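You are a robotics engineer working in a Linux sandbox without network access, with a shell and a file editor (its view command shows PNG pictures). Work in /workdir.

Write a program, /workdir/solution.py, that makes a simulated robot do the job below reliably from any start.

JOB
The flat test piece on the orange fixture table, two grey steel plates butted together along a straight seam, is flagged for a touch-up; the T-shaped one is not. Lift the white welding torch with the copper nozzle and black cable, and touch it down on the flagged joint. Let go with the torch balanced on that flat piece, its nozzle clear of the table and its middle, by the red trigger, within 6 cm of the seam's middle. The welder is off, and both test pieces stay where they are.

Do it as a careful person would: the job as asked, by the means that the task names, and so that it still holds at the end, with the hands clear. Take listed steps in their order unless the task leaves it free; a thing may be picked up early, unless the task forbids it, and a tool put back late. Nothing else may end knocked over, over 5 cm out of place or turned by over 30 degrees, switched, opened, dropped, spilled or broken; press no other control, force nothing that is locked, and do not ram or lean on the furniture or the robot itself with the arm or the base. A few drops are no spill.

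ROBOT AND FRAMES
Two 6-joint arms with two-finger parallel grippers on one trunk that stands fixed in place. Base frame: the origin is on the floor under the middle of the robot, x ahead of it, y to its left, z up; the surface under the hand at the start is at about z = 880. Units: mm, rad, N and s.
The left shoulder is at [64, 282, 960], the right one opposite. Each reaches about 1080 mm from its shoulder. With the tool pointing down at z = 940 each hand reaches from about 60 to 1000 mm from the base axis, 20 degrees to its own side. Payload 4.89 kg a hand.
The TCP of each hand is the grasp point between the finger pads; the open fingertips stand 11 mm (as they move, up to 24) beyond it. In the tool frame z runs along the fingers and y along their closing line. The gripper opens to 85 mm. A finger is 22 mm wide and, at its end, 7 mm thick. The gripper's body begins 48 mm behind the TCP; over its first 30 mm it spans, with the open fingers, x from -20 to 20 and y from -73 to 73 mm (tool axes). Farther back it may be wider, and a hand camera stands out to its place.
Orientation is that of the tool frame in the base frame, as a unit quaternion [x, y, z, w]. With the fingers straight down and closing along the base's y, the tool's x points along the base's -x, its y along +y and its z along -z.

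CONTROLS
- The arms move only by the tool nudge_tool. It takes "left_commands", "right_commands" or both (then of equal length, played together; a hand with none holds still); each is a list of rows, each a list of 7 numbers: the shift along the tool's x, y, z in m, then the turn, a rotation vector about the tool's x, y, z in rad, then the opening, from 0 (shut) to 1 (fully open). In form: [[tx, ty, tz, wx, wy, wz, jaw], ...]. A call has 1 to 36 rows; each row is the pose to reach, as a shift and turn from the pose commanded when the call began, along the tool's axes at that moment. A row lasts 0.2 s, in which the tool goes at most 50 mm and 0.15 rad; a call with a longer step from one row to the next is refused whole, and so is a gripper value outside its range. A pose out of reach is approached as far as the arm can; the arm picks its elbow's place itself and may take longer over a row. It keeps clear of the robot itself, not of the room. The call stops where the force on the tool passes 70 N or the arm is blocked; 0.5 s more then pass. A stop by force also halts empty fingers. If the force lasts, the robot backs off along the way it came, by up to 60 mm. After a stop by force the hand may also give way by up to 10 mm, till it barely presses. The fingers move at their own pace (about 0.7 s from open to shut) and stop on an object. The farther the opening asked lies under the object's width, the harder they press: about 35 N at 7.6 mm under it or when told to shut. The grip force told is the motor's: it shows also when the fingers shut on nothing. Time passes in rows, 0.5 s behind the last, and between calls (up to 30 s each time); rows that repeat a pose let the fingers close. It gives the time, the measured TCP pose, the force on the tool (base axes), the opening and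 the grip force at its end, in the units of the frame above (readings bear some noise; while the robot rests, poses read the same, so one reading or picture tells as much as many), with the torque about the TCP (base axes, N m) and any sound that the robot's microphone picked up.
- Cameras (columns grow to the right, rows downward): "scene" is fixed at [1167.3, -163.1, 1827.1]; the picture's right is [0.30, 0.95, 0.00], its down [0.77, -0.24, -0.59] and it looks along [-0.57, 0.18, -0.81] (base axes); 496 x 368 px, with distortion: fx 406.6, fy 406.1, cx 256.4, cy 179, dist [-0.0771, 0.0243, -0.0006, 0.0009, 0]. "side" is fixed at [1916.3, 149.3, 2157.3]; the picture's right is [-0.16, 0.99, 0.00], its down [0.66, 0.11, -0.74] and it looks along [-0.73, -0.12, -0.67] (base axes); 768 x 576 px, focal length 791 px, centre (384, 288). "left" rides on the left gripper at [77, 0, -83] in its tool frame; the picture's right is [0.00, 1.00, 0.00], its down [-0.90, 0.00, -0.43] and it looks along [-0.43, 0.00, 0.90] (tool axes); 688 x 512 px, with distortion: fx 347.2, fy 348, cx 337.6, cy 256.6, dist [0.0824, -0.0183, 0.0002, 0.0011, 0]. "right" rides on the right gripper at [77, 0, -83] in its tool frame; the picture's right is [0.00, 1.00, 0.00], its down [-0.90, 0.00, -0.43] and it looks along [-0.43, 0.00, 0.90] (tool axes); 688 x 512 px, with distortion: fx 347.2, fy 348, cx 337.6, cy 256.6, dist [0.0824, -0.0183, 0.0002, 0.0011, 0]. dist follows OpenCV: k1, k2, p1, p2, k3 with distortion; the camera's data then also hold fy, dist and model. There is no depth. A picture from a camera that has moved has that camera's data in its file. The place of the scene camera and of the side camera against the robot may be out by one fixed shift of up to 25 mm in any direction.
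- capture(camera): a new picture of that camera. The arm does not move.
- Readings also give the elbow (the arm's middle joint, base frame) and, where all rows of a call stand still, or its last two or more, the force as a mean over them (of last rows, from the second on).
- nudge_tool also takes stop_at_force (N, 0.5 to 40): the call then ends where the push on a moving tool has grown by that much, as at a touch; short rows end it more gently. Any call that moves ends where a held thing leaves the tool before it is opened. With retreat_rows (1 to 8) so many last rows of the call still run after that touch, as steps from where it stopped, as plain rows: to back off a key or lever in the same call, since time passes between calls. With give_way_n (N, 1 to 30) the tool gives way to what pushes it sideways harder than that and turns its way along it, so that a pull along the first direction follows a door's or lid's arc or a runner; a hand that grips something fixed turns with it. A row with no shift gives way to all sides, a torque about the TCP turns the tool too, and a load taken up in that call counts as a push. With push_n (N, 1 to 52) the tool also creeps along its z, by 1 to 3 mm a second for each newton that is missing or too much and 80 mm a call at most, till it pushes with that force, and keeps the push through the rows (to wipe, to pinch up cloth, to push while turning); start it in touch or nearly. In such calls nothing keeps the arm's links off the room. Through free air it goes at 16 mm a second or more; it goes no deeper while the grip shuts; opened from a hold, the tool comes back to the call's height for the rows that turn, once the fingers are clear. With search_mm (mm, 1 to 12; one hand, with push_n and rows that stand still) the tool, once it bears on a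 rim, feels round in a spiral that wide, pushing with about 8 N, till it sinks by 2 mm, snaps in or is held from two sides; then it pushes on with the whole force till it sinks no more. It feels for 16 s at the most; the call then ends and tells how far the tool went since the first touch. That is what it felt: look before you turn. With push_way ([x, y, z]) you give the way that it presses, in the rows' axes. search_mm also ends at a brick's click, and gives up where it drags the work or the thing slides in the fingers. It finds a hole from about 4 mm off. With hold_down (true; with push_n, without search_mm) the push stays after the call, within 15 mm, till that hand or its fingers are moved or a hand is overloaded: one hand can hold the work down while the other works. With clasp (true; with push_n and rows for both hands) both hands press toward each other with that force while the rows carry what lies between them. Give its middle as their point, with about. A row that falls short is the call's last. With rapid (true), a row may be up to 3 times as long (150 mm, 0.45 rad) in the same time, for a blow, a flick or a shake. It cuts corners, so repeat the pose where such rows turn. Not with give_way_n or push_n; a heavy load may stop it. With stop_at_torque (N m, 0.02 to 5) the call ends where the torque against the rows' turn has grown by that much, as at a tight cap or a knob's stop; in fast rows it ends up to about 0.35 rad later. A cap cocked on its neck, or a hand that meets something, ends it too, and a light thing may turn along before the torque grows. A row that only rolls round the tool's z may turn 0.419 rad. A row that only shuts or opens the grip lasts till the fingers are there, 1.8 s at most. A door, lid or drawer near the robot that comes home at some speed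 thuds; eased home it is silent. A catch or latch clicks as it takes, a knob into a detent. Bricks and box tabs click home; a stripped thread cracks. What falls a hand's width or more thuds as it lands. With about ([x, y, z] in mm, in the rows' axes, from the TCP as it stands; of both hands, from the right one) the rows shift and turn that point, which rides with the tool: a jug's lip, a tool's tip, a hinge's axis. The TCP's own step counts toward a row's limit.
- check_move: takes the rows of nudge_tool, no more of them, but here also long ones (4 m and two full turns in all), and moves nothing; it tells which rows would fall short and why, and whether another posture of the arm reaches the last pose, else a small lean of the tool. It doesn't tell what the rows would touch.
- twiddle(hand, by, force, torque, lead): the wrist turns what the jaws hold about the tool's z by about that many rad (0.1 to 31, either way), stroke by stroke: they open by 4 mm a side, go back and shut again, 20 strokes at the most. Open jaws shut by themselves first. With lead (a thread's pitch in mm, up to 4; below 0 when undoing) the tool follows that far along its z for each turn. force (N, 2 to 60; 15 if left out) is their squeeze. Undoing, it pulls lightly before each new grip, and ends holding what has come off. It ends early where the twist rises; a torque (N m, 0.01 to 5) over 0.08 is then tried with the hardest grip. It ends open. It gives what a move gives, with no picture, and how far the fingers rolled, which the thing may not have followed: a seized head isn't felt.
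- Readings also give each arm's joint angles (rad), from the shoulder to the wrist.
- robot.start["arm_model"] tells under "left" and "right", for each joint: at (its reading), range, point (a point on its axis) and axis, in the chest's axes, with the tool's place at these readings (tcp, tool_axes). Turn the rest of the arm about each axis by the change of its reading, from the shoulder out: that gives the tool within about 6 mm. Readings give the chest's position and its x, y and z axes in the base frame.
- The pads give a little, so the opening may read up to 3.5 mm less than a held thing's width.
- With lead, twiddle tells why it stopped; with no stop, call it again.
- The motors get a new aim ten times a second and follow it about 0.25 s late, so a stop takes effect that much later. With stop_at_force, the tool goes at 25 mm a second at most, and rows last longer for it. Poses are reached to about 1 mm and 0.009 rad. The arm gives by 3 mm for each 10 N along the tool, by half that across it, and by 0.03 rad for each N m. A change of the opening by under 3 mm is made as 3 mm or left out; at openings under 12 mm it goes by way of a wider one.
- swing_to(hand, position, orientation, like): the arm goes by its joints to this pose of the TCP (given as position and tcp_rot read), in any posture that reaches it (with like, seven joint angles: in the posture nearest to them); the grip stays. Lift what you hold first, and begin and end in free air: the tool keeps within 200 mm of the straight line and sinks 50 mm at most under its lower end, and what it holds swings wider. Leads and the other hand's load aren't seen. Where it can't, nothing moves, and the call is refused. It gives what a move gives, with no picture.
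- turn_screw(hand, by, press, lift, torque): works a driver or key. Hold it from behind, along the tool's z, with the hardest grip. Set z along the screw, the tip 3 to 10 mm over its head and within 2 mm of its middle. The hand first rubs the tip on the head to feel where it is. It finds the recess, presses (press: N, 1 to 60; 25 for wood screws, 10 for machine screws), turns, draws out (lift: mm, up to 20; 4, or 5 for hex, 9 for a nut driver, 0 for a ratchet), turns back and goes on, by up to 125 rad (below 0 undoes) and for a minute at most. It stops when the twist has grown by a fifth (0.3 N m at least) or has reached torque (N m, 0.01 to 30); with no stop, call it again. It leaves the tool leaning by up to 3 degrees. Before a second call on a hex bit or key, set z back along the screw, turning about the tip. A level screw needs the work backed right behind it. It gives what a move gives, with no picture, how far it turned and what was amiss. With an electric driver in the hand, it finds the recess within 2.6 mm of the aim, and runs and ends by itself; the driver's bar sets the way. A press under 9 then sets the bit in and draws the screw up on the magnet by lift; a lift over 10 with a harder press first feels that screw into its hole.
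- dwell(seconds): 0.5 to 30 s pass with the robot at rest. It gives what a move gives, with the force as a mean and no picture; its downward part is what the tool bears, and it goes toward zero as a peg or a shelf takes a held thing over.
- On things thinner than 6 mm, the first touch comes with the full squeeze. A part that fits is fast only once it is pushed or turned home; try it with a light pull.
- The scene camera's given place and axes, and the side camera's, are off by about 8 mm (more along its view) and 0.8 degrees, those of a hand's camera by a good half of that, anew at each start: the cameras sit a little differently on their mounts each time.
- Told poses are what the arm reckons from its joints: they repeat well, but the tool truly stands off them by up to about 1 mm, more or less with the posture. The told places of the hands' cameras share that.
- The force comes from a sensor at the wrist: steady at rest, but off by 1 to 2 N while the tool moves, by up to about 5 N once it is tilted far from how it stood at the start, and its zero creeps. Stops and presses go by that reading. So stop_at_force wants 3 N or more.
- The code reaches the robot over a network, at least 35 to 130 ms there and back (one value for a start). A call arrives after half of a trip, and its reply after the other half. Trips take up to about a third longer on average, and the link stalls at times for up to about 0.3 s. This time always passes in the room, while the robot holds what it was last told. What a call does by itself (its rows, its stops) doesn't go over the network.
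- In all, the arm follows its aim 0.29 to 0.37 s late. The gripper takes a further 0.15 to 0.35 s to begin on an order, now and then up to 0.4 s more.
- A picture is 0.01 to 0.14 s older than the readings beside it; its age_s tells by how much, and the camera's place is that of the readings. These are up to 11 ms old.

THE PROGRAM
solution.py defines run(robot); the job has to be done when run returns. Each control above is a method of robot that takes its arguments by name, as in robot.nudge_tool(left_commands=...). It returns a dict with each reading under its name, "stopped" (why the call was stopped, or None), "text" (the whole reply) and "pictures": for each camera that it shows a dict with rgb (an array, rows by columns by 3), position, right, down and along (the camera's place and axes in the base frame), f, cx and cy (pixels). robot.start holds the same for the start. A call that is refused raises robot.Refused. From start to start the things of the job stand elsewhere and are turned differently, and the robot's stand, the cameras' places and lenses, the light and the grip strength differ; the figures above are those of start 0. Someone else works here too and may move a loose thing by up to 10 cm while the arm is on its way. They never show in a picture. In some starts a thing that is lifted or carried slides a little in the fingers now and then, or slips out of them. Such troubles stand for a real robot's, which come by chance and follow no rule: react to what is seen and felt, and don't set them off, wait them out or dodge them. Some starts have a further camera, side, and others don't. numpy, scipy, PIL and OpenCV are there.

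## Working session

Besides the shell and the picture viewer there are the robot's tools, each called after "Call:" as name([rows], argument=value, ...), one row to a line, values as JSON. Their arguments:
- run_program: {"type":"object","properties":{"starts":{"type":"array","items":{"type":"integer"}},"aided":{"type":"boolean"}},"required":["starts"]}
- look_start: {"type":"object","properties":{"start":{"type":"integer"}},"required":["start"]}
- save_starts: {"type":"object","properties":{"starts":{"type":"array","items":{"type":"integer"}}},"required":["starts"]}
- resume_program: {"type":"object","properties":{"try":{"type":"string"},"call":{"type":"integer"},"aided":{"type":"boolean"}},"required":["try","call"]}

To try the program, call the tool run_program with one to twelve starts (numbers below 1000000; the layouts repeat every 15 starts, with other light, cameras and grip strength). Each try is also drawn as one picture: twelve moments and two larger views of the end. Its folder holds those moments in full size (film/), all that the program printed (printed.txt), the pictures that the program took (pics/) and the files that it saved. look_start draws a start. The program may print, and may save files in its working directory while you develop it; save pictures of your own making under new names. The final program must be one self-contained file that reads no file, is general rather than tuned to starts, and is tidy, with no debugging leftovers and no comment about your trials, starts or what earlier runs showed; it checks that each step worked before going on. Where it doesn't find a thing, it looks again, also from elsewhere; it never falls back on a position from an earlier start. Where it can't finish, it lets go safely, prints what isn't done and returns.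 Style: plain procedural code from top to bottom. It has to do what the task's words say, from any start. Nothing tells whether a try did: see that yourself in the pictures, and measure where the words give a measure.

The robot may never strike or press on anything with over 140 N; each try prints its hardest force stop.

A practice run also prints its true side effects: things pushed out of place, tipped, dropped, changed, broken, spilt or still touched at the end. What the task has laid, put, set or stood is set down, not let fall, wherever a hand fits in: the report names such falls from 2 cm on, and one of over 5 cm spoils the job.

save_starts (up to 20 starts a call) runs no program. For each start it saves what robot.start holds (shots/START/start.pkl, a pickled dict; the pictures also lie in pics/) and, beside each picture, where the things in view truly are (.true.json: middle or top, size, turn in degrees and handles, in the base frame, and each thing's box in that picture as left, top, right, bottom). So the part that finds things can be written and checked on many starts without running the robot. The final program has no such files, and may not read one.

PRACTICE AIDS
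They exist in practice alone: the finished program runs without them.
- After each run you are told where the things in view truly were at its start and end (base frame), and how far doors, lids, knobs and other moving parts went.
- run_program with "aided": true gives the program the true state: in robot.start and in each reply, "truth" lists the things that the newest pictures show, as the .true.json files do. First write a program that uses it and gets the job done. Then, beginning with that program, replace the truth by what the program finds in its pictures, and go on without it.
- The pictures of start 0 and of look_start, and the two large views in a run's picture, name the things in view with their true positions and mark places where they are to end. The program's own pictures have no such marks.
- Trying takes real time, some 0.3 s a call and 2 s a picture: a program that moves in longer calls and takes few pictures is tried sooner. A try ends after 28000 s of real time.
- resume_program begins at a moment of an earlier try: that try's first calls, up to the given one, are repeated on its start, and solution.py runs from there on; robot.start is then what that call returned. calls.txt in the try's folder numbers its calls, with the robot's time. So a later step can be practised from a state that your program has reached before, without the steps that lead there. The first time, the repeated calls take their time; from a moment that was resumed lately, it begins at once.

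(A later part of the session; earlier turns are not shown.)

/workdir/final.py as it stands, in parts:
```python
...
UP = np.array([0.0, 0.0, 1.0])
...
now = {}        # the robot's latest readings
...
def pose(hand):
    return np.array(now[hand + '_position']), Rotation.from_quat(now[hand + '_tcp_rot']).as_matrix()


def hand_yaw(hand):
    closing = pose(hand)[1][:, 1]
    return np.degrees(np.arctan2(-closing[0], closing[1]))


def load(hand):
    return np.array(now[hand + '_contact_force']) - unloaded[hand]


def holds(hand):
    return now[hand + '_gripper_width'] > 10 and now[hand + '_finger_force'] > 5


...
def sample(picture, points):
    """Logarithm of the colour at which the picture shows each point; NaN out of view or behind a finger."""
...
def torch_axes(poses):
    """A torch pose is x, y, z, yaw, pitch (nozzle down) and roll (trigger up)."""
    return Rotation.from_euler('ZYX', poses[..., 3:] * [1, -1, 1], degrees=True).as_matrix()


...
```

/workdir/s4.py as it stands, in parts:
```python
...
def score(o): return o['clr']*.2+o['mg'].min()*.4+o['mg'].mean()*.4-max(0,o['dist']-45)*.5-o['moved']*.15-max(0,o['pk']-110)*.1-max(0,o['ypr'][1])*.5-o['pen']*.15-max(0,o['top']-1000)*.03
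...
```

View /workdir/runs/045_start124/pics/064_left.png

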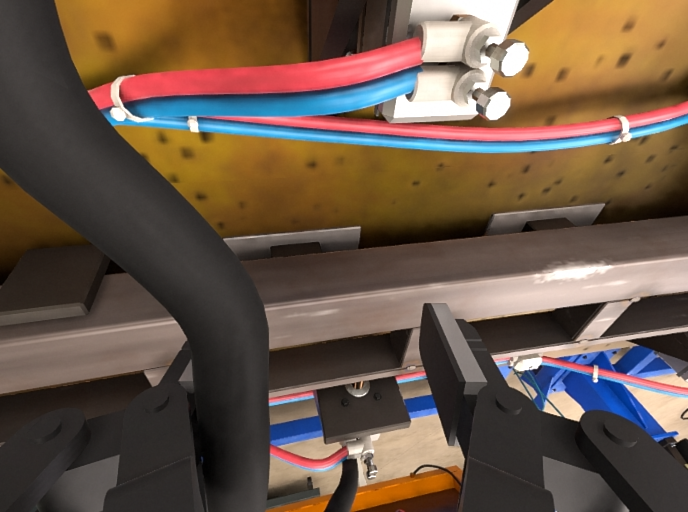

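```bash
cd /workdir && python3 - <<'E'
import pickle,glob,numpy as np
# left width after grip, after swing, and left Fz after release+rise
for d in sorted(glob.glob('runs/029*')+glob.glob('runs/03[348]*')+glob.glob('runs/044*')):
    R=[e for e in pickle.load(open(d+'/rec.pkl','rb')) if 'left_commands' in e['args']]
    out=[]; cur=[]
    for i,e in enumerate(R):
        r=e['r']
        if e['args']['left_commands'][-1][6]==0: cur.append(r['left_gripper_width'])
        elif cur and i+2<len(R):
            out.append(f"{cur[0]:.0f}>{max(cur):.0f}>{cur[-1]:.0f} Fz{R[i+2]['r']['left_contact_force'][2]:.0f}"); cur=[]
    print(d[5:8],d.split('start')[1],' '.join(out),end=' | ')
E
```

```text
029 47 14>25>20 Fz-7 | 029 48 15>28>15 Fz-1 18>24>20 Fz-1 | 029 53  | 029 54  | 029 58 14>20>15 Fz-2 | 029 59 15>22>15 Fz0 | 033 45 14>22>15 Fz-1 | 033 46 14>25>25 Fz-5 | 033 49 14>43>14 Fz-2 | 033 50 15>23>23 Fz-1 21>31>26 Fz-6 | 033 51 14>26>26 Fz-6 | 033 52 14>28>28 Fz-6 | 033 53 14>20>15 Fz-0 | 033 54 14>31>24 Fz-0 | 033 55 14>29>29 Fz-5 | 033 56 14>19>15 Fz-8 | 033 57 15>24>14 Fz0 | 034 62 14>25>21 Fz-6 14>21>18 Fz-9 14>21>18 Fz-8 | 034 64 15>21>15 Fz-1 18>21>17 Fz0 16>18>18 Fz-0 16>18>18 Fz-1 | 034 67 14>19>18 Fz0 16>16>14 Fz-6 21>21>20 Fz-4 | 034 73 14>21>19 Fz-7 20>22>20 Fz-7 19>22>20 Fz-7 | 038 104 15>26>26 Fz-7 19>21>18 Fz-0 | 038 105 14>19>15 Fz-1 | 038 106 14>30>30 Fz-6 | 038 107 14>20>15 Fz-1 | 038 108 15>24>14 Fz-0 | 038 109 14>20>17 Fz1 | 038 110 15>31>29 Fz-8 | 038 111 14>32>25 Fz-8 | 044 104 15>25>24 Fz-7 15>30>15 Fz1 | 044 112 14>28>27 Fz-6 | 044 113 15>25>15 Fz-1 | 044 114 15>21>20 Fz-6 19>21>21 Fz-8 18>22>22 Fz0 | 044 115 15>26>26 Fz-4 | 044 121 14>35>35 Fz-7 14>32>25 Fz-6 | 044 124 14>26>15 Fz-7 | 044 126 15>25>25 Fz-5 | 044 50 15>22>22 Fz-7 15>34>30 Fz-7 20>23>23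 Fz-6 | 044 53 14>21>15 Fz-0 | 
```

```bash
cd /workdir && for r in 038_start106 044_start112 038_start105; do echo $r; python3 - $r <<'E'
import pickle,sys,numpy as np
R=[e for e in pickle.load(open(f'runs/{sys.argv[1]}/rec.pkl','rb')) if 'left_commands' in e['args']]
k=[i for i,e in enumerate(R) if e['args']['left_commands'][-1][6]==0][0]
for e in R[k:]:
    r=e['r']; print(' ',e['n'],len(e['args']['left_commands']),np.round(r['left_position']),r['left_gripper_width'],r['left_finger_force'],r['left_contact_force'],r['left_moment'])
E
done
```

```text
038_start106
  31 6 [ 907.  113. 1000.] 14.3 39.7 [-2.8, -0.2, 0.2] [-0.24, -0.01, -0.21]
  32 35 [ 860.  687. 1085.] 19.5 39.4 [10.1, -1.7, -2.0] [-0.22, -0.24, -1.61]
  33 5 [ 845.  743. 1084.] 20.3 40.0 [12.8, -5.1, -3.6] [-0.04, -0.09, -1.48]
  36 11 [ 855.  620. 1006.] 17.9 37.7 [5.4, -0.8, 2.1] [-0.17, -0.7, -0.94]
  37 6 [851. 616. 976.] 28.3 25.9 [8.2, 0.7, 1.9] [0.03, 0.1, -0.55]
  46 4 [855. 598. 978.] 29.1 26.3 [3.6, 0.3, 0.9] [0.1, 0.08, -0.61]
  47 3 [858. 588. 986.] 29.6 26.8 [3.3, 0.7, 0.0] [0.11, 0.0, -0.64]
  48 6 [857. 588. 986.] 44.5 1.0 [-1.4, -1.0, 0.5] [-0.15, -0.06, -0.06]
  49 6 [857. 588. 986.] 60.1 1.0 [0.2, -0.8, -0.1] [-0.12, 0.0, -0.03]
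  50 6 [ 858.  587. 1047.] 59.5 0.8 [1.9, -3.2, -6.3] [0.05, 0.11, -0.03]
  51 11 [ 599.  620. 1202.] 85.3 0.0 [0.1, -0.1, 0.1] [0.02, 0.02, 0.01]
044_start112
  31 6 [ 966.  110. 1004.] 14.5 25.7 [-3.1, -1.5, 0.1] [0.01, -0.09, -0.14]
  32 35 [ 920.  703. 1062.] 23.2 25.8 [7.0, -3.5, -1.0] [0.06, -0.37, -1.06]
  33 5 [ 907.  763. 1058.] 23.2 25.8 [10.0, -5.4, -2.3] [0.11, -0.32, -1.26]
  36 9 [ 916.  693. 1006.] 25.5 21.5 [4.5, -2.2, 0.6] [0.0, -0.33, -0.57]
  37 6 [913. 690. 977.] 27.5 19.4 [2.8, -1.7, 2.9] [0.05, -0.11, -0.48]
  42 4 [916. 676. 992.] 27.2 20.3 [1.4, -2.1, 0.3] [0.11, -0.24, -0.55]
  43 3 [917. 664. 994.] 27.2 20.0 [2.4, -0.9, 0.8] [0.08, -0.19, -0.63]
  44 6 [916. 664. 994.] 44.8 1.1 [-1.1, -2.1, 0.6] [-0.05, -0.07, -0.12]
  45 6 [916. 664. 994.] 60.5 1.1 [-0.2, -2.2, 0.6] [0.01, -0.06, -0.09]
  46 5 [ 916.  662. 1050.] 60.0 0.6 [0.6, -4.8, -6.4] [0.14, 0.06, -0.12]
  47 12 [ 599.  621. 1201.] 85.2 0.1 [-0.2, -0.2, -0.6] [0.01, -0.03, -0.02]
038_start105
  32 6 [ 960.  133. 1004.] 14.4 43.8 [-2.0, 0.2, -0.2] [-0.05, -0.14, 0.01]
  33 32 [ 909.  648. 1085.] 19.2 43.7 [2.7, -4.5, -2.0] [0.18, -0.8, -1.59]
  36 13 [ 925.  489. 1006.] 14.8 43.8 [0.7, -2.2, 3.7] [-0.26, -0.9, -0.81]
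  37 6 [920. 490. 983.] 14.4 43.6 [7.7, -1.8, 12.6] [-0.21, -0.72, -0.73]
  47 4 [924. 476. 996.] 14.4 43.6 [0.6, -1.9, 2.6] [-0.2, -1.11, -0.8]
  48 3 [ 926.  463. 1010.] 14.8 43.8 [1.5, -1.3, 0.0] [-0.28, -1.09, -0.91]
  49 6 [ 924.  464. 1009.] 44.8 0.1 [-0.1, 0.3, -0.4] [-0.05, -0.03, -0.03]
  50 6 [ 924.  464. 1009.] 59.6 0.1 [-0.3, 0.3, -0.1] [-0.05, -0.04, -0.04]
  51 6 [ 925.  464. 1069.] 59.6 0.0 [-0.1, -0.2, -0.6] [0.04, -0.05, -0.02]
  52 13 [ 600.  620. 1201.] 85.2 0.1 [0.1, -0.2, 0.2] [0.03, 0.02, -0.03]
```

```bash
cd /workdir && cat > tslide.py <<'E'
import sys,glob,json,pickle,time,numpy as np
from PIL import Image
exec(open('final.py').read())
def load_pic(f):
    j={k:np.array(v) if isinstance(v,list) else v for k,v in json.load(open(f)).items()}; j['rgb']=np.array(Image.open(f[:-4]+'png').convert('RGB')); return j
SKIN = np.array([(x, 17 * np.sin(a), 17 * np.cos(a)) for x in np.arange(-70, 56, 2.0) for a in np.linspace(-0.7, 0.7, 13)])
def markings(picture, poses):
    shade = sample(picture, poses[:, None, :3] + SKIN @ torch_axes(poses).transpose(0, 2, 1))[..., 1]
    shade = np.nan_to_num(shade - np.nanmean(shade, axis=1, keepdims=True))
    return shade / (np.linalg.norm(shade, axis=1, keepdims=True)+1e-6)
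def cem(score,guess,spread):
    rng = np.random.default_rng(0)
    mean, cover = np.array(guess, float), np.diag(np.square(spread))
    for gap in np.geomspace(7, 1.5, 16):
        poses = rng.multivariate_normal(mean, cover, 400)
        best = poses[np.argsort(score(poses))[-40:]]
        cover = 0.35 * cover + 0.65 * (best - mean).T @ (best - mean) / len(best)
        mean = best.mean(axis=0)
    return mean, score(mean[None])[0]
for d in sorted(sum([glob.glob(f'runs/{p}*') for p in sys.argv[1:]],[])):
    R=pickle.load(open(d+'/rec.pkl','rb')); fs=sorted(glob.glob(d+'/pics/*_right.json'))[1:]; k=0; T=None; ref=None
    for e in R:
        now.update(e['r'])
        if now.get('right_gripper_width',0)>50: ref=None
        if e['call']!='capture': continue
        if e.get('tag'): T=e['torch']
        if e['args']['camera']!='right': continue
        f=fs[k]; k+=1
        if not holds('right'): continue
        pic=load_pic(f); p,yaw=pose('right')[0],hand_yaw('right'); true=(T['Q'].T@(p-T['H']))[[0,2]] if T else np.zeros(2)*np.nan
        if ref is None: ref=markings(pic,np.array([[*(p-12*UP),yaw,0,0]]))[0]; t0=true; continue
        t=time.time(); q,m=cem(lambda poses:markings(pic,poses)@ref,[*(p-16*UP),yaw,8,10],[6,6,8,2,5,3])
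        print(d[5:],'true',np.round(true-t0,1),'est',np.round(((p-q[:3])@torch_axes(q))[[0,2]]-[0,12],1),'pitch',np.round(T['ypr'][1],1) if T else None,np.round(q[4:],1),round(m,2),round(time.time()-t,1))
E
python3 tslide.py 042
```

```text
042_start102 true [3.2 1. ] est [1.1 2.2] pitch 6.7 [ 7.8 16.8] 0.67 0.4
042_start102 true [6.4 4.3] est [-9.9  5.4] pitch 17.0 [25.8 43.6] 0.66 0.4
042_start110 true [2.5 1.5] est [-4.1  5.4] pitch 8.5 [12.1 27.2] 0.61 0.5
042_start110 true [4.4 3.2] est [-2.6  4.9] pitch 13.4 [16.8 32.5] 0.6 0.4
```

```bash
cd /workdir; ls; cat final.py
```

```text
arms.py
conv.py
dev.py
dev2.py
dl.py
final.py
final_v1.py
fit.py
fit2.py
fit2.txt
fit3.py
fit3.txt
head.py
head_old.py
kin.py
lib.py
log.txt
m_job.py
m_job_v1.py
m_job_v2.py
m_more.py
m_move.py
m_see.py
m_top.py
m_torch.py
map1.py
mk.sh
mos.py
ov.py
par.json
par3.json
pics
rc.py
rep14.py
rod.py
rod_old.py
rod_v1.py
rp.py
rp2.py
rs.py
runs
s2.py
s3.py
s3.txt
s4.py
s4.txt
shots
slips.py
sm.sh
solution.py
srch.py
srch1.txt
start0
tab.py
tb.py
tp.py
tr.py
trest.py
tslide.py
tt.py
virt.py
x2.py
x_job.py
x_lift.py
x_slow.py
x_way.py
"""Lays the welding torch on the flat test piece: the right hand carries it, the left leads its stiff cable."""
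import cv2
import numpy as np
from scipy.ndimage import maximum_filter, median_filter
from scipy.spatial.transform import Rotation

# Lengths are in mm and angles in degrees, in the base frame.
UP = np.array([0.0, 0.0, 1.0])
FLAT = np.array([1.0, 1.0, 0.0])
CAMERA = np.array([77.0, 0.0, -83.0])   # a hand camera's place in the tool frame
TABLE = 880.0
PIECE = (100.0, 80.0)                   # a test piece along and across its seam
PIECE_TOP = TABLE + 8
BEAM_WIDTH, BEAM_TOP = 120.0, TABLE + 70
HANDLE_RADIUS = 16.5
CARRY = TABLE + 130                     # the torch is carried no higher than it takes to clear the fixture
GRIP_PITCH, CABLE_PITCH = 20.0, 26.0    # lean of the hands along the handle and along the cable
LEAD = 230.0                            # the left hand's place on the cable, behind its bend
ATTEMPTS = 8

# The torch in its own frame: origin in the middle of the handle, x toward the cable, y toward the
# trigger's side. Each part is a rod: its two ends, its radius and the colour that sets it off.
LIGHT, DARK, RED, COPPER = (0, 0, 1), (-1, 0, 0), (1.5, -1.5, 0), (0.8, -1.6, 0.8)
PARTS = [((-78, 0), (-15, 0), 18.5, LIGHT), ((-5, 0), (50, 0), 17.5, LIGHT), ((62, 0), (80, 0), 13, DARK),
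         ((-103, 0), (-87, 0), 15, DARK), ((-170, 0), (-128, 0), 9, LIGHT), ((-204, 18), (-200, 15), 13, DARK),
         ((-244, 53), (-214, 28), 11, COPPER), ((-64, 27), (-27, 27), 4.5, RED)]
# Where along the handle one colour gives way to the next: place, colour, side on which it lies.
BORDERS = [(-83, LIGHT, 1), (58, LIGHT, -1), (-107, DARK, 1)]
TIP, MIDDLE, SEAT = (-259, 65, 0), (-85, 30, 0), (-75, 0, -HANDLE_RADIUS)
UNDERSIDES = [(-250, 57, -12), (-202, 16, -13), (80, 0, -13)]   # of the nozzle, its ring and the tail

now = {}        # the robot's latest readings
unloaded = {}   # what each wrist read before its fingers shut


# ---------------------------------------------------------------- frames and motion

def ahead(yaw):
    return np.array([np.cos(np.radians(yaw)), np.sin(np.radians(yaw)), 0.0])


def aside(yaw):
    return ahead(yaw - 90)


def tool(yaw, pitch=0.0, roll=0.0):
    """Fingers down, closing across yaw; pitch swings their tips along yaw, roll to its right."""
    return Rotation.from_euler('ZXY', [yaw, -roll, 180 - pitch], degrees=True).as_matrix()


def pose(hand):
    return np.array(now[hand + '_position']), Rotation.from_quat(now[hand + '_tcp_rot']).as_matrix()


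def hand_yaw(hand):
    closing = pose(hand)[1][:, 1]
    return np.degrees(np.arctan2(-closing[0], closing[1]))


def load(hand):
    return np.array(now[hand + '_contact_force']) - unloaded[hand]


def holds(hand):
    return now[hand + '_gripper_width'] > 10 and now[hand + '_finger_force'] > 5


def travel(robot, step=20.0, stop_at_force=None, **ways):
    """Each hand is given (waypoints, opening) and goes through its waypoints in step with the other."""
    legs = {hand: [pose(hand)] + list(points) for hand, (points, _) in ways.items()}
    track = {hand: [] for hand in ways}
    first_hand = next(iter(ways))
    for i in range(len(legs[first_hand]) - 1):
        shift = {hand: leg[i + 1][0] - leg[i][0] for hand, leg in legs.items()}
        turn = {hand: Rotation.from_matrix(leg[i][1].T @ leg[i + 1][1]) for hand, leg in legs.items()}
        count = 1 + int(max(max(np.linalg.norm(shift[h]), 330 * turn[h].magnitude()) for h in ways) / step)
        for hand, leg in legs.items():
            track[hand] += [(leg[i][0] + u * shift[hand], leg[i][1] @ (turn[hand] ** u).as_matrix())
                            for u in np.arange(1, count + 1) / count]
    options = {'stop_at_force': stop_at_force} if stop_at_force else {}
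    for first in range(0, len(track[first_hand]), 33):
        for hand, (_, opening) in ways.items():
            origin, axes = pose(hand)
            rows = [[*(axes.T @ (p - origin) / 1000), *Rotation.from_matrix(axes.T @ r).as_rotvec(), opening]
                    for p, r in track[hand][first:first + 33]]
            options[hand + '_commands'] = np.array(rows + rows[-1:] * 2).tolist()
        now.update(robot.nudge_tool(**options))
        if now['stopped']:
            raise RuntimeError('a move was ' + now['stopped'])
    for hand, (points, opening) in ways.items():
        if np.linalg.norm(pose(hand)[0] - points[-1][0]) > 25:
            raise RuntimeError(f'the {hand} hand fell short of its aim')
        if opening == 0 and not holds(hand):
            raise RuntimeError(f'the {hand} hand has lost its hold')


def shift_hand(robot, hand, shift, opening):
    position, axes = pose(hand)
    travel(robot, **{hand: ([(position + shift, axes)], opening)})


def set_jaws(robot, hand, opening):
    """Opens or shuts the fingers where they are and tells the width they come to."""
    now.update(robot.nudge_tool(**{hand + '_commands': [[0, 0, 0, 0, 0, 0, opening]] * 6}))
    return now[hand + '_gripper_width']


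def grip(robot, hand, position, axes, widths):
    """Comes in along the fingers and shuts them; lets go again unless they stop between the two widths."""
    travel(robot, step=40, **{hand: ([(position - 60 * axes[:, 2], axes)], 0.72)})
    travel(robot, stop_at_force=20, **{hand: ([(position, axes)], 0.72)})
    unloaded[hand] = np.array(now[hand + '_contact_force'])
    if widths[0] < set_jaws(robot, hand, 0) < widths[1]:
        return True
    release(robot, hand)
    return False


def release(robot, hand):
    """Opens the hand gently and draws it up off what it held."""
    set_jaws(robot, hand, 0.52)
    set_jaws(robot, hand, 0.7)
    shift_hand(robot, hand, max(60, TABLE + 170 - pose(hand)[0][2]) * UP, 0.7)


def snap(robot, hand):
    now.update(robot.capture(camera=hand))
    return now['pictures'][hand]


def look(robot, hand, eye, axes):
    """Brings the empty hand's camera to eye and takes a picture."""
    travel(robot, step=40, **{hand: ([(eye - axes @ CAMERA, axes)], 1)})
    return snap(robot, hand)


# ---------------------------------------------------------------- reading pictures

def sample(picture, points):
    """Logarithm of the colour at which the picture shows each point; NaN out of view or behind a finger."""
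    if 'log' not in picture:
        picture['log'] = np.log(cv2.GaussianBlur(picture['rgb'].astype('f4'), (0, 0), 0.7) + 12)
        v, u = np.indices(picture['rgb'].shape[:2])
        picture['log'][(v > picture['cy'] + 45) & (abs(u - picture['cx']) > 95)] = np.nan
    ray = points - picture['position']
    depth = np.maximum(ray @ picture['along'], 1e-3)
    x, y = (np.clip(ray @ picture[axis] / depth, -1.4, 1.4) for axis in ('right', 'down'))
    k1, k2, p1, p2, k3 = picture.get('dist', np.zeros(5))
    r2 = x * x + y * y
    gain = 1 + r2 * (k1 + r2 * (k2 + r2 * k3))
    u = (x * gain + 2 * p1 * x * y + p2 * (r2 + 2 * x * x)) * picture['f'] + picture['cx']
    v = (y * gain + p1 * (r2 + 2 * y * y) + 2 * p2 * x * y) * picture.get('fy', picture['f']) + picture['cy']
    u, v = (c.astype('f4').reshape(-1, c.shape[-1]) for c in (u, v))
    colours = cv2.remap(picture['log'], u, v, cv2.INTER_LINEAR, borderValue=(np.nan,) * 3)
    return colours.reshape(points.shape)


def plane(xs, ys, z):
    return np.stack(np.broadcast_arrays(xs[:, None], ys[None, :], float(z)), axis=-1)


def greyness(picture, points):
    """1 on bare steel, 0 on the orange table, a half where the picture doesn't tell."""
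    colours = sample(picture, points)
    return np.nan_to_num(np.clip((colours[..., 2] - colours[..., 0] + 0.9) / 0.5, 0, 1), nan=0.5)


def beam_edge_in(picture):
    """The x at which the nearer beam begins, from a picture taken beyond it; None where it doesn't show."""
    xs, ys = picture['position'][0] + np.arange(-320, -40, 2.0), picture['position'][1] + np.arange(30, 180, 3.0)
    steel = np.quantile(greyness(picture, plane(xs, ys, BEAM_TOP)), 0.3, axis=1)
    rise = np.array([steel[i:i + 15].mean() - steel[i - 20:i].mean() for i in range(20, len(xs) - 15)])
    return xs[20 + rise.argmax()] - 4 if rise.max() > 0.6 else None


def plates_in(picture):
    """The test pieces in the picture, the flattest first: middle and flatness (above 0 for a butt joint)."""
    xs, ys = picture['position'][0] + np.arange(-220, 330, 2.0), picture['position'][1] + np.arange(-400, 400, 2.0)
    grey = greyness(picture, plane(xs, ys, PIECE_TOP))
    patch = plane(np.arange(-80, 81, 2.0), np.arange(-80, 81, 2.0), 0)
    yaws, fits = np.arange(0, 180, 3), []
    for yaw in yaws:
        outside = np.maximum(abs(patch @ ahead(yaw)) - PIECE[0] / 2, abs(patch @ aside(yaw)) - PIECE[1] / 2)
        plate, rim = (outside < 0) & (outside > -12), (outside >= 0) & (outside < 12)
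        fits.append(cv2.filter2D(grey, -1, plate / plate.sum() - rim / rim.sum()))
    fit = np.max(fits, axis=0)
    found = []
    for i, j in np.argwhere((fit == maximum_filter(fit, 41)) & (fit > 0.45)):
        middle, yaw = np.array([xs[i], ys[j], PIECE_TOP]), yaws[np.argmax([f[i, j] for f in fits])]
        across = plane(np.arange(-35, 36.0), np.arange(-32, 33.0), 0) @ np.array([ahead(yaw), aside(yaw), UP])
        profile = np.median(np.nan_to_num(sample(picture, middle + across)[..., 1]), axis=0)
        # A butt joint is an even face with one thin dark line; an upright plate shades a broad band.
        face = median_filter(profile, 11)
        found.append((middle, (face - profile)[26:39].max() - np.ptp(face)))
    return sorted(found, key=lambda plate: -plate[1])


def plate_near(picture, place, distance):
    return next((plate for plate in plates_in(picture) if np.linalg.norm(plate[0] - place) < distance), None)


def torch_axes(poses):
    """A torch pose is x, y, z, yaw, pitch (nozzle down) and roll (trigger up)."""
    return Rotation.from_euler('ZYX', poses[..., 3:] * [1, -1, 1], degrees=True).as_matrix()


def on_torch(torch, points):
    return torch[:3] + np.array(points) @ torch_axes(torch).T


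def torch_match(pictures, poses, gap, spacing):
    """How well the torch's outline at each pose is borne out, by colours gap mm to either side of it."""
    centres, directions, radii, colours = [], [], [], []
    for start, end, radius, colour in PARTS:
        start, end = np.array([*start, 0.0]), np.array([*end, 0.0])
        length = np.linalg.norm(end - start)
        count = 1 + int(length / spacing)
        centres += [start + (end - start) * (i + 0.5) / count for i in range(count)]
        directions += [(end - start) / length] * count
        radii += [radius] * count
        colours += [colour] * count
    places, border_colours, sides = map(np.array, zip(*BORDERS))
    centres += [(place, 0, 0) for place in places]
    directions += [(1, 0, 0)] * len(places)
    axes = torch_axes(poses).transpose(0, 2, 1)
    centres, directions = poses[:, None, :3] + np.array(centres) @ axes, np.array(directions) @ axes
    radii, n = np.array(radii)[:, None], len(radii)
    weights = np.tile([1.0] * n + [n / 12] * len(places), 2)
    total = 0
    for picture in pictures:
        normal = np.cross(directions, centres - picture['position'])
        normal /= np.linalg.norm(normal, axis=-1, keepdims=True)
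        front = np.cross(directions, normal)
        steps = []
        for side in (-1, 1):
            inner = sample(picture, centres[:, :n] + side * normal[:, :n] * np.maximum(radii - gap, 0))
            outer = sample(picture, centres[:, :n] + side * normal[:, :n] * (radii + gap))
            steps.append(((inner - outer) * colours).sum(-1))
            face = centres[:, n:] + 13 * front[:, n:] + 5 * side * normal[:, n:]
            reach = directions[:, n:] * sides[:, None] * gap
            steps.append(((sample(picture, face + reach) - sample(picture, face - reach)) * border_colours).sum(-1))
        total = total + np.nan_to_num(np.tanh(1.5 * np.concatenate(steps, axis=1))) @ weights / weights.sum()
    return total / len(pictures)


def fit_torch(pictures, guess, spread):
    """Narrows a cloud of poses around the guess down to the best match; gives that pose and its match."""
    rng = np.random.default_rng(0)
    mean, cover = np.array(guess, float), np.diag(np.square(spread))
    for gap in np.geomspace(7, 1.5, 16):
        poses = rng.multivariate_normal(mean, cover, 400)
        best = poses[np.argsort(torch_match(pictures, poses, gap, 7))[-40:]]
        cover = 0.35 * cover + 0.65 * (best - mean).T @ (best - mean) / len(best)
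        mean = best.mean(axis=0)
    return mean, torch_match(pictures, mean[None], 3, 7)[0]


def torch_in(pictures):
    """The torch's pose from a search around the light spots of the pictures, and its match."""
    spots = []
    for z in TABLE + np.array([20, 55, 90]):
        grid = plane(np.arange(300, 1150, 3.0), np.arange(-500, 550, 3.0), z)
        blue = [np.nan_to_num(sample(picture, grid)[..., 2], nan=4) for picture in pictures]
        light = np.mean([cv2.blur(b, (9, 9)) - cv2.blur(b, (31, 31)) for b in blue], axis=0)[::3, ::3]
        spots += list(grid[::3, ::3][light >= np.sort(light, axis=None)[-250]])
    poses = np.array([[*spot, yaw, 0, 0] for spot in spots for yaw in range(-40, 160, 5)])
    match = np.concatenate([torch_match(pictures, part, 8, 25) for part in np.array_split(poses, 10)])
    fits = []
    for _ in range(4):
        guess = poses[match.argmax()]
        fits.append(fit_torch(pictures, guess, [8, 8, 14, 3, 4, 8]))
        match[np.linalg.norm(poses[:, :2] - guess[:2], axis=1) < 40] = -1
    return max(fits, key=lambda fit: fit[1])


def cable_in(pictures, xs, ys, zs):
    """Follows a dark round cable along x through the given box: its points, and how clearly they show."""
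    clear = np.zeros((len(xs), len(ys), len(zs)))
    for picture in pictures:
        for k, z in enumerate(zs):
            colours = sample(picture, plane(xs, ys, z))
            tint = 1 - np.exp(-np.ptp(colours, axis=-1))
            shade = colours.max(axis=-1) + 1.5 * tint
            flank = np.minimum(np.roll(shade, 7, axis=1), np.roll(shade, -7, axis=1))
            core = np.mean([np.roll(shade, i, axis=1) for i in range(-3, 4)], axis=0)
            clear[..., k] += np.nan_to_num(np.tanh(flank - core) - 0.5 * np.clip(tint - 0.15, 0, 0.3))
    best = [clear[0]]
    for layer in clear[1:]:
        best.append(layer + np.maximum(maximum_filter(best[-1], (5, 1)), maximum_filter(best[-1], (5, 3)) - 0.15))
    js, ks = np.indices(clear[0].shape)
    j, k = np.unravel_index(best[-1].argmax(), js.shape)
    points, seen = [], []
    for i in reversed(range(len(xs))):
        near = np.where((abs(js - j) <= 2) & (abs(ks - k) <= 1), best[i] - 0.15 * (ks != k), -np.inf)
        j, k = np.unravel_index(near.argmax(), js.shape)
        points.append((xs[i], ys[j], zs[k]))
        seen.append(clear[i, j, k])
    return np.array(points), np.mean(seen)


# ---------------------------------------------------------------- finding things

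def find_beam(robot):
    for eye in ((830, -430, 1220), (830, -250, 1220), (740, -330, 1230)):
        edge = beam_edge_in(look(robot, 'right', eye, tool(85)))
        if edge is not None:
            return edge
    raise RuntimeError('the beam was not found')


def find_piece(robot):
    """Middle of the flat piece's seam. Close looks from opposite sides cancel the camera's own offset."""
    for eye in ((430, 110, 1280), (540, 260, 1280), (400, -20, 1300), (420, 420, 1300)):
        for place, _ in plates_in(look(robot, 'left', eye, tool(0, -10))):
            close = [plate_near(look(robot, 'left', place + [-40, 0, 290] - 70 * ahead(yaw), tool(yaw)), place, 40)
                     for yaw in (85, -85)]
            if all(close) and close[0][1] + close[1][1] > 0:
                return (close[0][0] + close[1][0]) / 2
    raise RuntimeError('the flat test piece was not found')


def piece_again(robot, piece):
    """Looks past the held torch to see whether the piece was moved meanwhile; gives its place."""
    for dx, dy in ((-40, 260), (40, 330)):
        eye = (piece[0] + dx, max(piece[1] + dy / 2, pose('right')[0][1] + dy), 1280)
        plate = plate_near(look(robot, 'left', eye, tool(0, -5)), piece, 130)
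        if plate and np.linalg.norm(plate[0] - piece) < 20:
            break
        if plate and plate[1] > -0.05:
            return plate[0]
    return piece


def find_torch(robot, last_held):
    """The torch's pose, from pairs of views along the table; first those near where it was last held, if it was."""
    stations = [(765, -400), (620, -250), (480, -250), (520, -20), (700, -100), (560, 150)]
    if last_held is not None:
        stations.sort(key=lambda station: np.linalg.norm(last_held[:2] - [0, 200] - station))
    for x, y in stations:
        torch, match = torch_in([look(robot, 'right', (x + dx, y - dx / 2, 1225), tool(85)) for dx in (65, -65)])
        if match > 0.33:
            return torch
    raise RuntimeError('the torch was not found')


# ---------------------------------------------------------------- taking up torch and cable

def carrying(position, yaw, pitch=-3.5):
    """The right hand's pose with the handle at position, pitched against the nozzle's droop.
    Far out, the wrist leans back to stay in reach."""
    stretch = np.hypot(position[0] - 60, position[1] + 420) + 0.25 * (position[2] - TABLE)
    return position, tool(yaw, GRIP_PITCH + pitch, np.clip((stretch - 925) / 4, 0, 12))


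def to_bend(yaw):
    """From the handle to the set bend in the cable, which a resting torch has on top of a beam."""
    return 340 * ahead(yaw) + 58 * aside(yaw)


def pick_up(robot, torch, piece, edge):
    """Takes the torch by its handle, behind the trigger, after a last look from close by, and lifts it."""
    yaw = torch[3]
    eye = torch[:3] - 150 * ahead(yaw) - 30 * aside(yaw) + 200 * UP
    picture = look(robot, 'right', eye, carrying(eye + 60 * aside(yaw), yaw, -15)[1])
    if torch[2] < TABLE + 45 and abs(torch[4]) < 7:
        on_piece = np.linalg.norm((on_torch(torch, SEAT) - piece)[:2]) < 75
        torch = np.array([*torch[:2], (PIECE_TOP if on_piece else TABLE) + HANDLE_RADIUS, yaw, 0, 0])
    torch, match = fit_torch([picture], torch, [12, 12, 0, 4, 0, 4])
    if match < 0.4:
        raise RuntimeError('the torch is no longer where it was seen')
    # Gripped with a sideways lean, the torch turns its bent neck upward when the hand comes upright.
    yaw, lean = torch[3], (GRIP_PITCH + torch[4], 10)
    place = torch[:3] + 2 * ahead(yaw) + 8 * UP
    if not grip(robot, 'right', place, tool(yaw, *lean), (30, 44)):
        raise RuntimeError('the fingers missed the handle')
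    # The nozzle droops as the handle rises: bring it away from the beam, so that it can't hook under it.
    tip = on_torch(torch, TIP)
    if torch[0] > edge + BEAM_WIDTH and tip[2] < BEAM_TOP - 10:
        away = np.clip(edge + BEAM_WIDTH + 38 - tip[0], 0, 45)
        yaw, place = yaw + away / 7, place + [away / 3, 0, 0]
    above = np.array([place[0] - 10, place[1], max(CARRY, place[2] + 40)])
    travel(robot, right=([(place + rise * UP, tool(yaw, *lean)) for rise in (10, 45)] + [carrying(above, yaw)], 0))


def draw_back(robot, edge):
    """Turns the torch into line with its cable, then pulls the cable in over the beams to the left hand's reach."""
    start_yaw = hand_yaw('right')
    bend = pose('right')[0] + to_bend(start_yaw)
    end = np.array([min(edge - 252, 410), np.clip(bend[1] - 210, 40, 60), TABLE + 110])
    turned = np.array([bend[0] + 25, end[1] + to_bend(29)[1], 0])
    way = []
    for u in np.arange(1, 6) / 5:
        yaw = start_yaw + (33 - start_yaw) * u
        way.append(carrying((bend + (turned - bend) * u - to_bend(yaw)) * FLAT + CARRY * UP, yaw))
    way += [carrying((way[-1][0] + end) / 2 * FLAT + CARRY * UP, 30), carrying(end, 29, 0)]
    travel(robot, right=(way, 0))


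def take_cable(robot):
    """The left hand grips the cable LEAD mm behind its bend."""
    x, y, _ = pose('right')[0] + to_bend(hand_yaw('right')) + [LEAD, 0, 0]
    pictures = []
    for sideways in ((110, 0), (220,), (330, -60)):
        pictures += [look(robot, 'left', (x - 215, y + dy, TABLE + 300), tool(0, CABLE_PITCH)) for dy in sideways]
        points, clear = cable_in(pictures, np.arange(x - 120, x + 41, 4.0), np.arange(y - 130, y + 330, 2.0),
                                 TABLE + np.arange(70, 210, 3.0))
        near = points[abs(points[:, 0] - x) <= 30]
        slope, place = np.polyfit(near[:, 0] - x, near, 1)
        axes = tool(np.degrees(np.arctan(slope[1])), CABLE_PITCH)
        if clear > 0.75 and grip(robot, 'left', place + 2 * UP, axes, (12, 26)):
            return
    raise RuntimeError('the cable was not caught')


# ---------------------------------------------------------------- laying the torch down

def resting_place(piece, edge):
    """The handle's place and yaw that put the torch's weight over the piece and the cable's bend on the beam."""
    side = min(13, edge - 69 - piece[0])
    yaw = np.degrees(np.arccos(np.clip((edge - 13 - piece[0] - side) / 355, 0, 0.7))) + 7
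    return piece + 75 * ahead(yaw) + side * aside(yaw), yaw


def grip_offset(robot):
    """How far toward the cable of the handle's middle the right hand has it by now."""
    position, yaw = pose('right')[0], hand_yaw('right')
    torch, match = fit_torch([snap(robot, 'right')], [*(position - 12 * UP), yaw, 8, 5], [9, 9, 4, 2, 5, 5])
    return (position - torch[:3]) @ ahead(yaw) if match > 0.25 else 0.0


def swing_over(robot, handle, yaw):
    """Both hands swing torch and cable across, a little past their places. Then the left feeds the cable back
    and low over the beam, where it lies slack instead of arching up and tipping the torch on to its nozzle."""
    leftward = np.clip((handle[1] - 130) / 210, 0, 1)
    over = np.array([handle[0] - 10 - 30 * leftward, min(handle[1] + 120 - 30 * leftward, 420), CARRY])
    cable_yaw = 32 - 24 * leftward
    start, start_yaw, lead_yaw = pose('right')[0], hand_yaw('right'), hand_yaw('left')
    lead_from, lead_to = pose('left')[0] - start - to_bend(start_yaw), 0.97 * LEAD * ahead(cable_yaw) + 50 * UP
    right, left = [], []
    for u in np.arange(1, 7) / 6:
        share = np.array([u, u, min(1, 2.5 * u)])
        place, turn = start + (over - start) * share, start_yaw + (yaw - 9 - start_yaw) * u
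        right.append((place, tool(turn, GRIP_PITCH)))
        left.append((place + to_bend(turn) + lead_from + (lead_to - lead_from) * share,
                     tool(lead_yaw + (cable_yaw + 13 - lead_yaw) * u, CABLE_PITCH + 5 * u)))
    travel(robot, right=(right, 0), left=(left, 0))
    place, axes = handle + grip_offset(robot) * ahead(yaw) + 48 * UP, tool(yaw, GRIP_PITCH)
    lead = (handle + to_bend(yaw) + 1.04 * LEAD * ahead(3)) * FLAT + (BEAM_TOP + 27) * UP
    lead_axes = tool(3, CABLE_PITCH - 9, 17 * leftward - 12)
    travel(robot, right=([(place + 20 * UP, axes)], 0), left=([(lead + 25 * UP, lead_axes)], 0))
    travel(robot, step=8, right=([(place, axes)], 0), left=([(lead, lead_axes)], 0))


def bear_down(robot):
    """Lowers the right hand till what lies under the torch carries it, and a little more."""
    for _ in range(40):
        missing = 6 - load('right')[2]
        if missing < 2.5:
            return
        shift_hand(robot, 'right', -min(0.4 * missing, 6) * UP, 0)
    raise RuntimeError('the torch met nothing to rest on')


def let_cable_go(robot):
    """Follows the cable's sideways pull till it is slack, so that it doesn't spring, lets go and moves aside."""
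    if holds('left'):
        along = ahead(hand_yaw('left'))
        for _ in range(4):
            pull = load('left') @ along * along
            sideways = load('left') - pull
            if np.linalg.norm(sideways) < 2:
                break
            shift_hand(robot, 'left', np.clip(5 * sideways, -20, 20) + 0.5 * pull, 0)
        release(robot, 'left')
    position, axes = pose('left')
    clear = position + max(0, TABLE + 200 - position[2]) * UP
    travel(robot, step=40, left=([(clear, axes), (np.array([600, 620, 1200]), tool(0))], 1))


def check_rest(robot, piece):
    """Looks at the torch just let go: where the piece is now, and what is wrong with the way it lies, or None."""
    handle, yaw = pose('right')[0] * FLAT, hand_yaw('right')
    eye = handle - 100 * ahead(yaw) + (TABLE + 245) * UP
    pictures = [look(robot, 'right', eye - back * aside(yaw), tool(yaw - 90)) for back in (30, 130)]
    torch, match = fit_torch(pictures, [*handle[:2], PIECE_TOP + HANDLE_RADIUS, yaw, 0, 0], [12, 12, 5, 5, 2, 6])
    plate = plate_near(pictures[0], piece, 120) or plate_near(pictures[1], piece, 120)
    if match < 0.3 or plate is None:
        return piece, 'the torch is not seen on the flat piece'
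    middle, seat = on_torch(torch, [MIDDLE, SEAT])
    if np.linalg.norm((middle - plate[0])[:2]) > 52 or np.linalg.norm((seat - plate[0])[:2]) > 38:
        return plate[0], 'the torch lies too far from the seam'
    if on_torch(torch, UNDERSIDES)[:, 2].min() - seat[2] + PIECE_TOP - TABLE < 4:
        return piece, 'the torch touches the table'
    return piece, None


def withdraw_right(robot):
    """Takes the empty right hand straight up, clear of the work."""
    shift_hand(robot, 'right', max(0, TABLE + 230 - pose('right')[0][2]) * UP, 0.7)


def give_up(robot, piece, edge):
    """Leaves both hands empty and clear; a torch still held is set down on the piece first."""
    let_cable_go(robot)
    if holds('right'):
        handle, yaw = resting_place(piece, edge)
        position, axes = pose('right')
        travel(robot, right=([(position * FLAT + (TABLE + 165) * UP, axes)]
                             + [carrying(handle + rise * UP, yaw) for rise in (157, 60)], 0))
        bear_down(robot)
        release(robot, 'right')
    withdraw_right(robot)


def run(robot):
    now.update(robot.start)
    edge = piece = last_held = None
    for _ in range(ATTEMPTS):
        try:
            if edge is None:
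                edge = find_beam(robot)
            if piece is None:
                piece = find_piece(robot)
            let_cable_go(robot)
            if not holds('right'):
                withdraw_right(robot)
                pick_up(robot, find_torch(robot, last_held), piece, edge)
            draw_back(robot, edge)
            piece = piece_again(robot, piece)
            take_cable(robot)
            swing_over(robot, *resting_place(piece, edge))
            bear_down(robot)
            let_cable_go(robot)
            release(robot, 'right')
            piece, fault = check_rest(robot, piece)
        except (RuntimeError, robot.Refused) as trouble:
            fault = str(trouble)
        if fault is None:
            withdraw_right(robot)
            return
        last_held = pose('right')[0]
    print('Not done: the torch is not resting on the flat piece as asked, since', fault)
    try:
        give_up(robot, piece, edge)
    except (RuntimeError, robot.Refused) as trouble:
        print('Not done: the hands are not clear, since', trouble)
```

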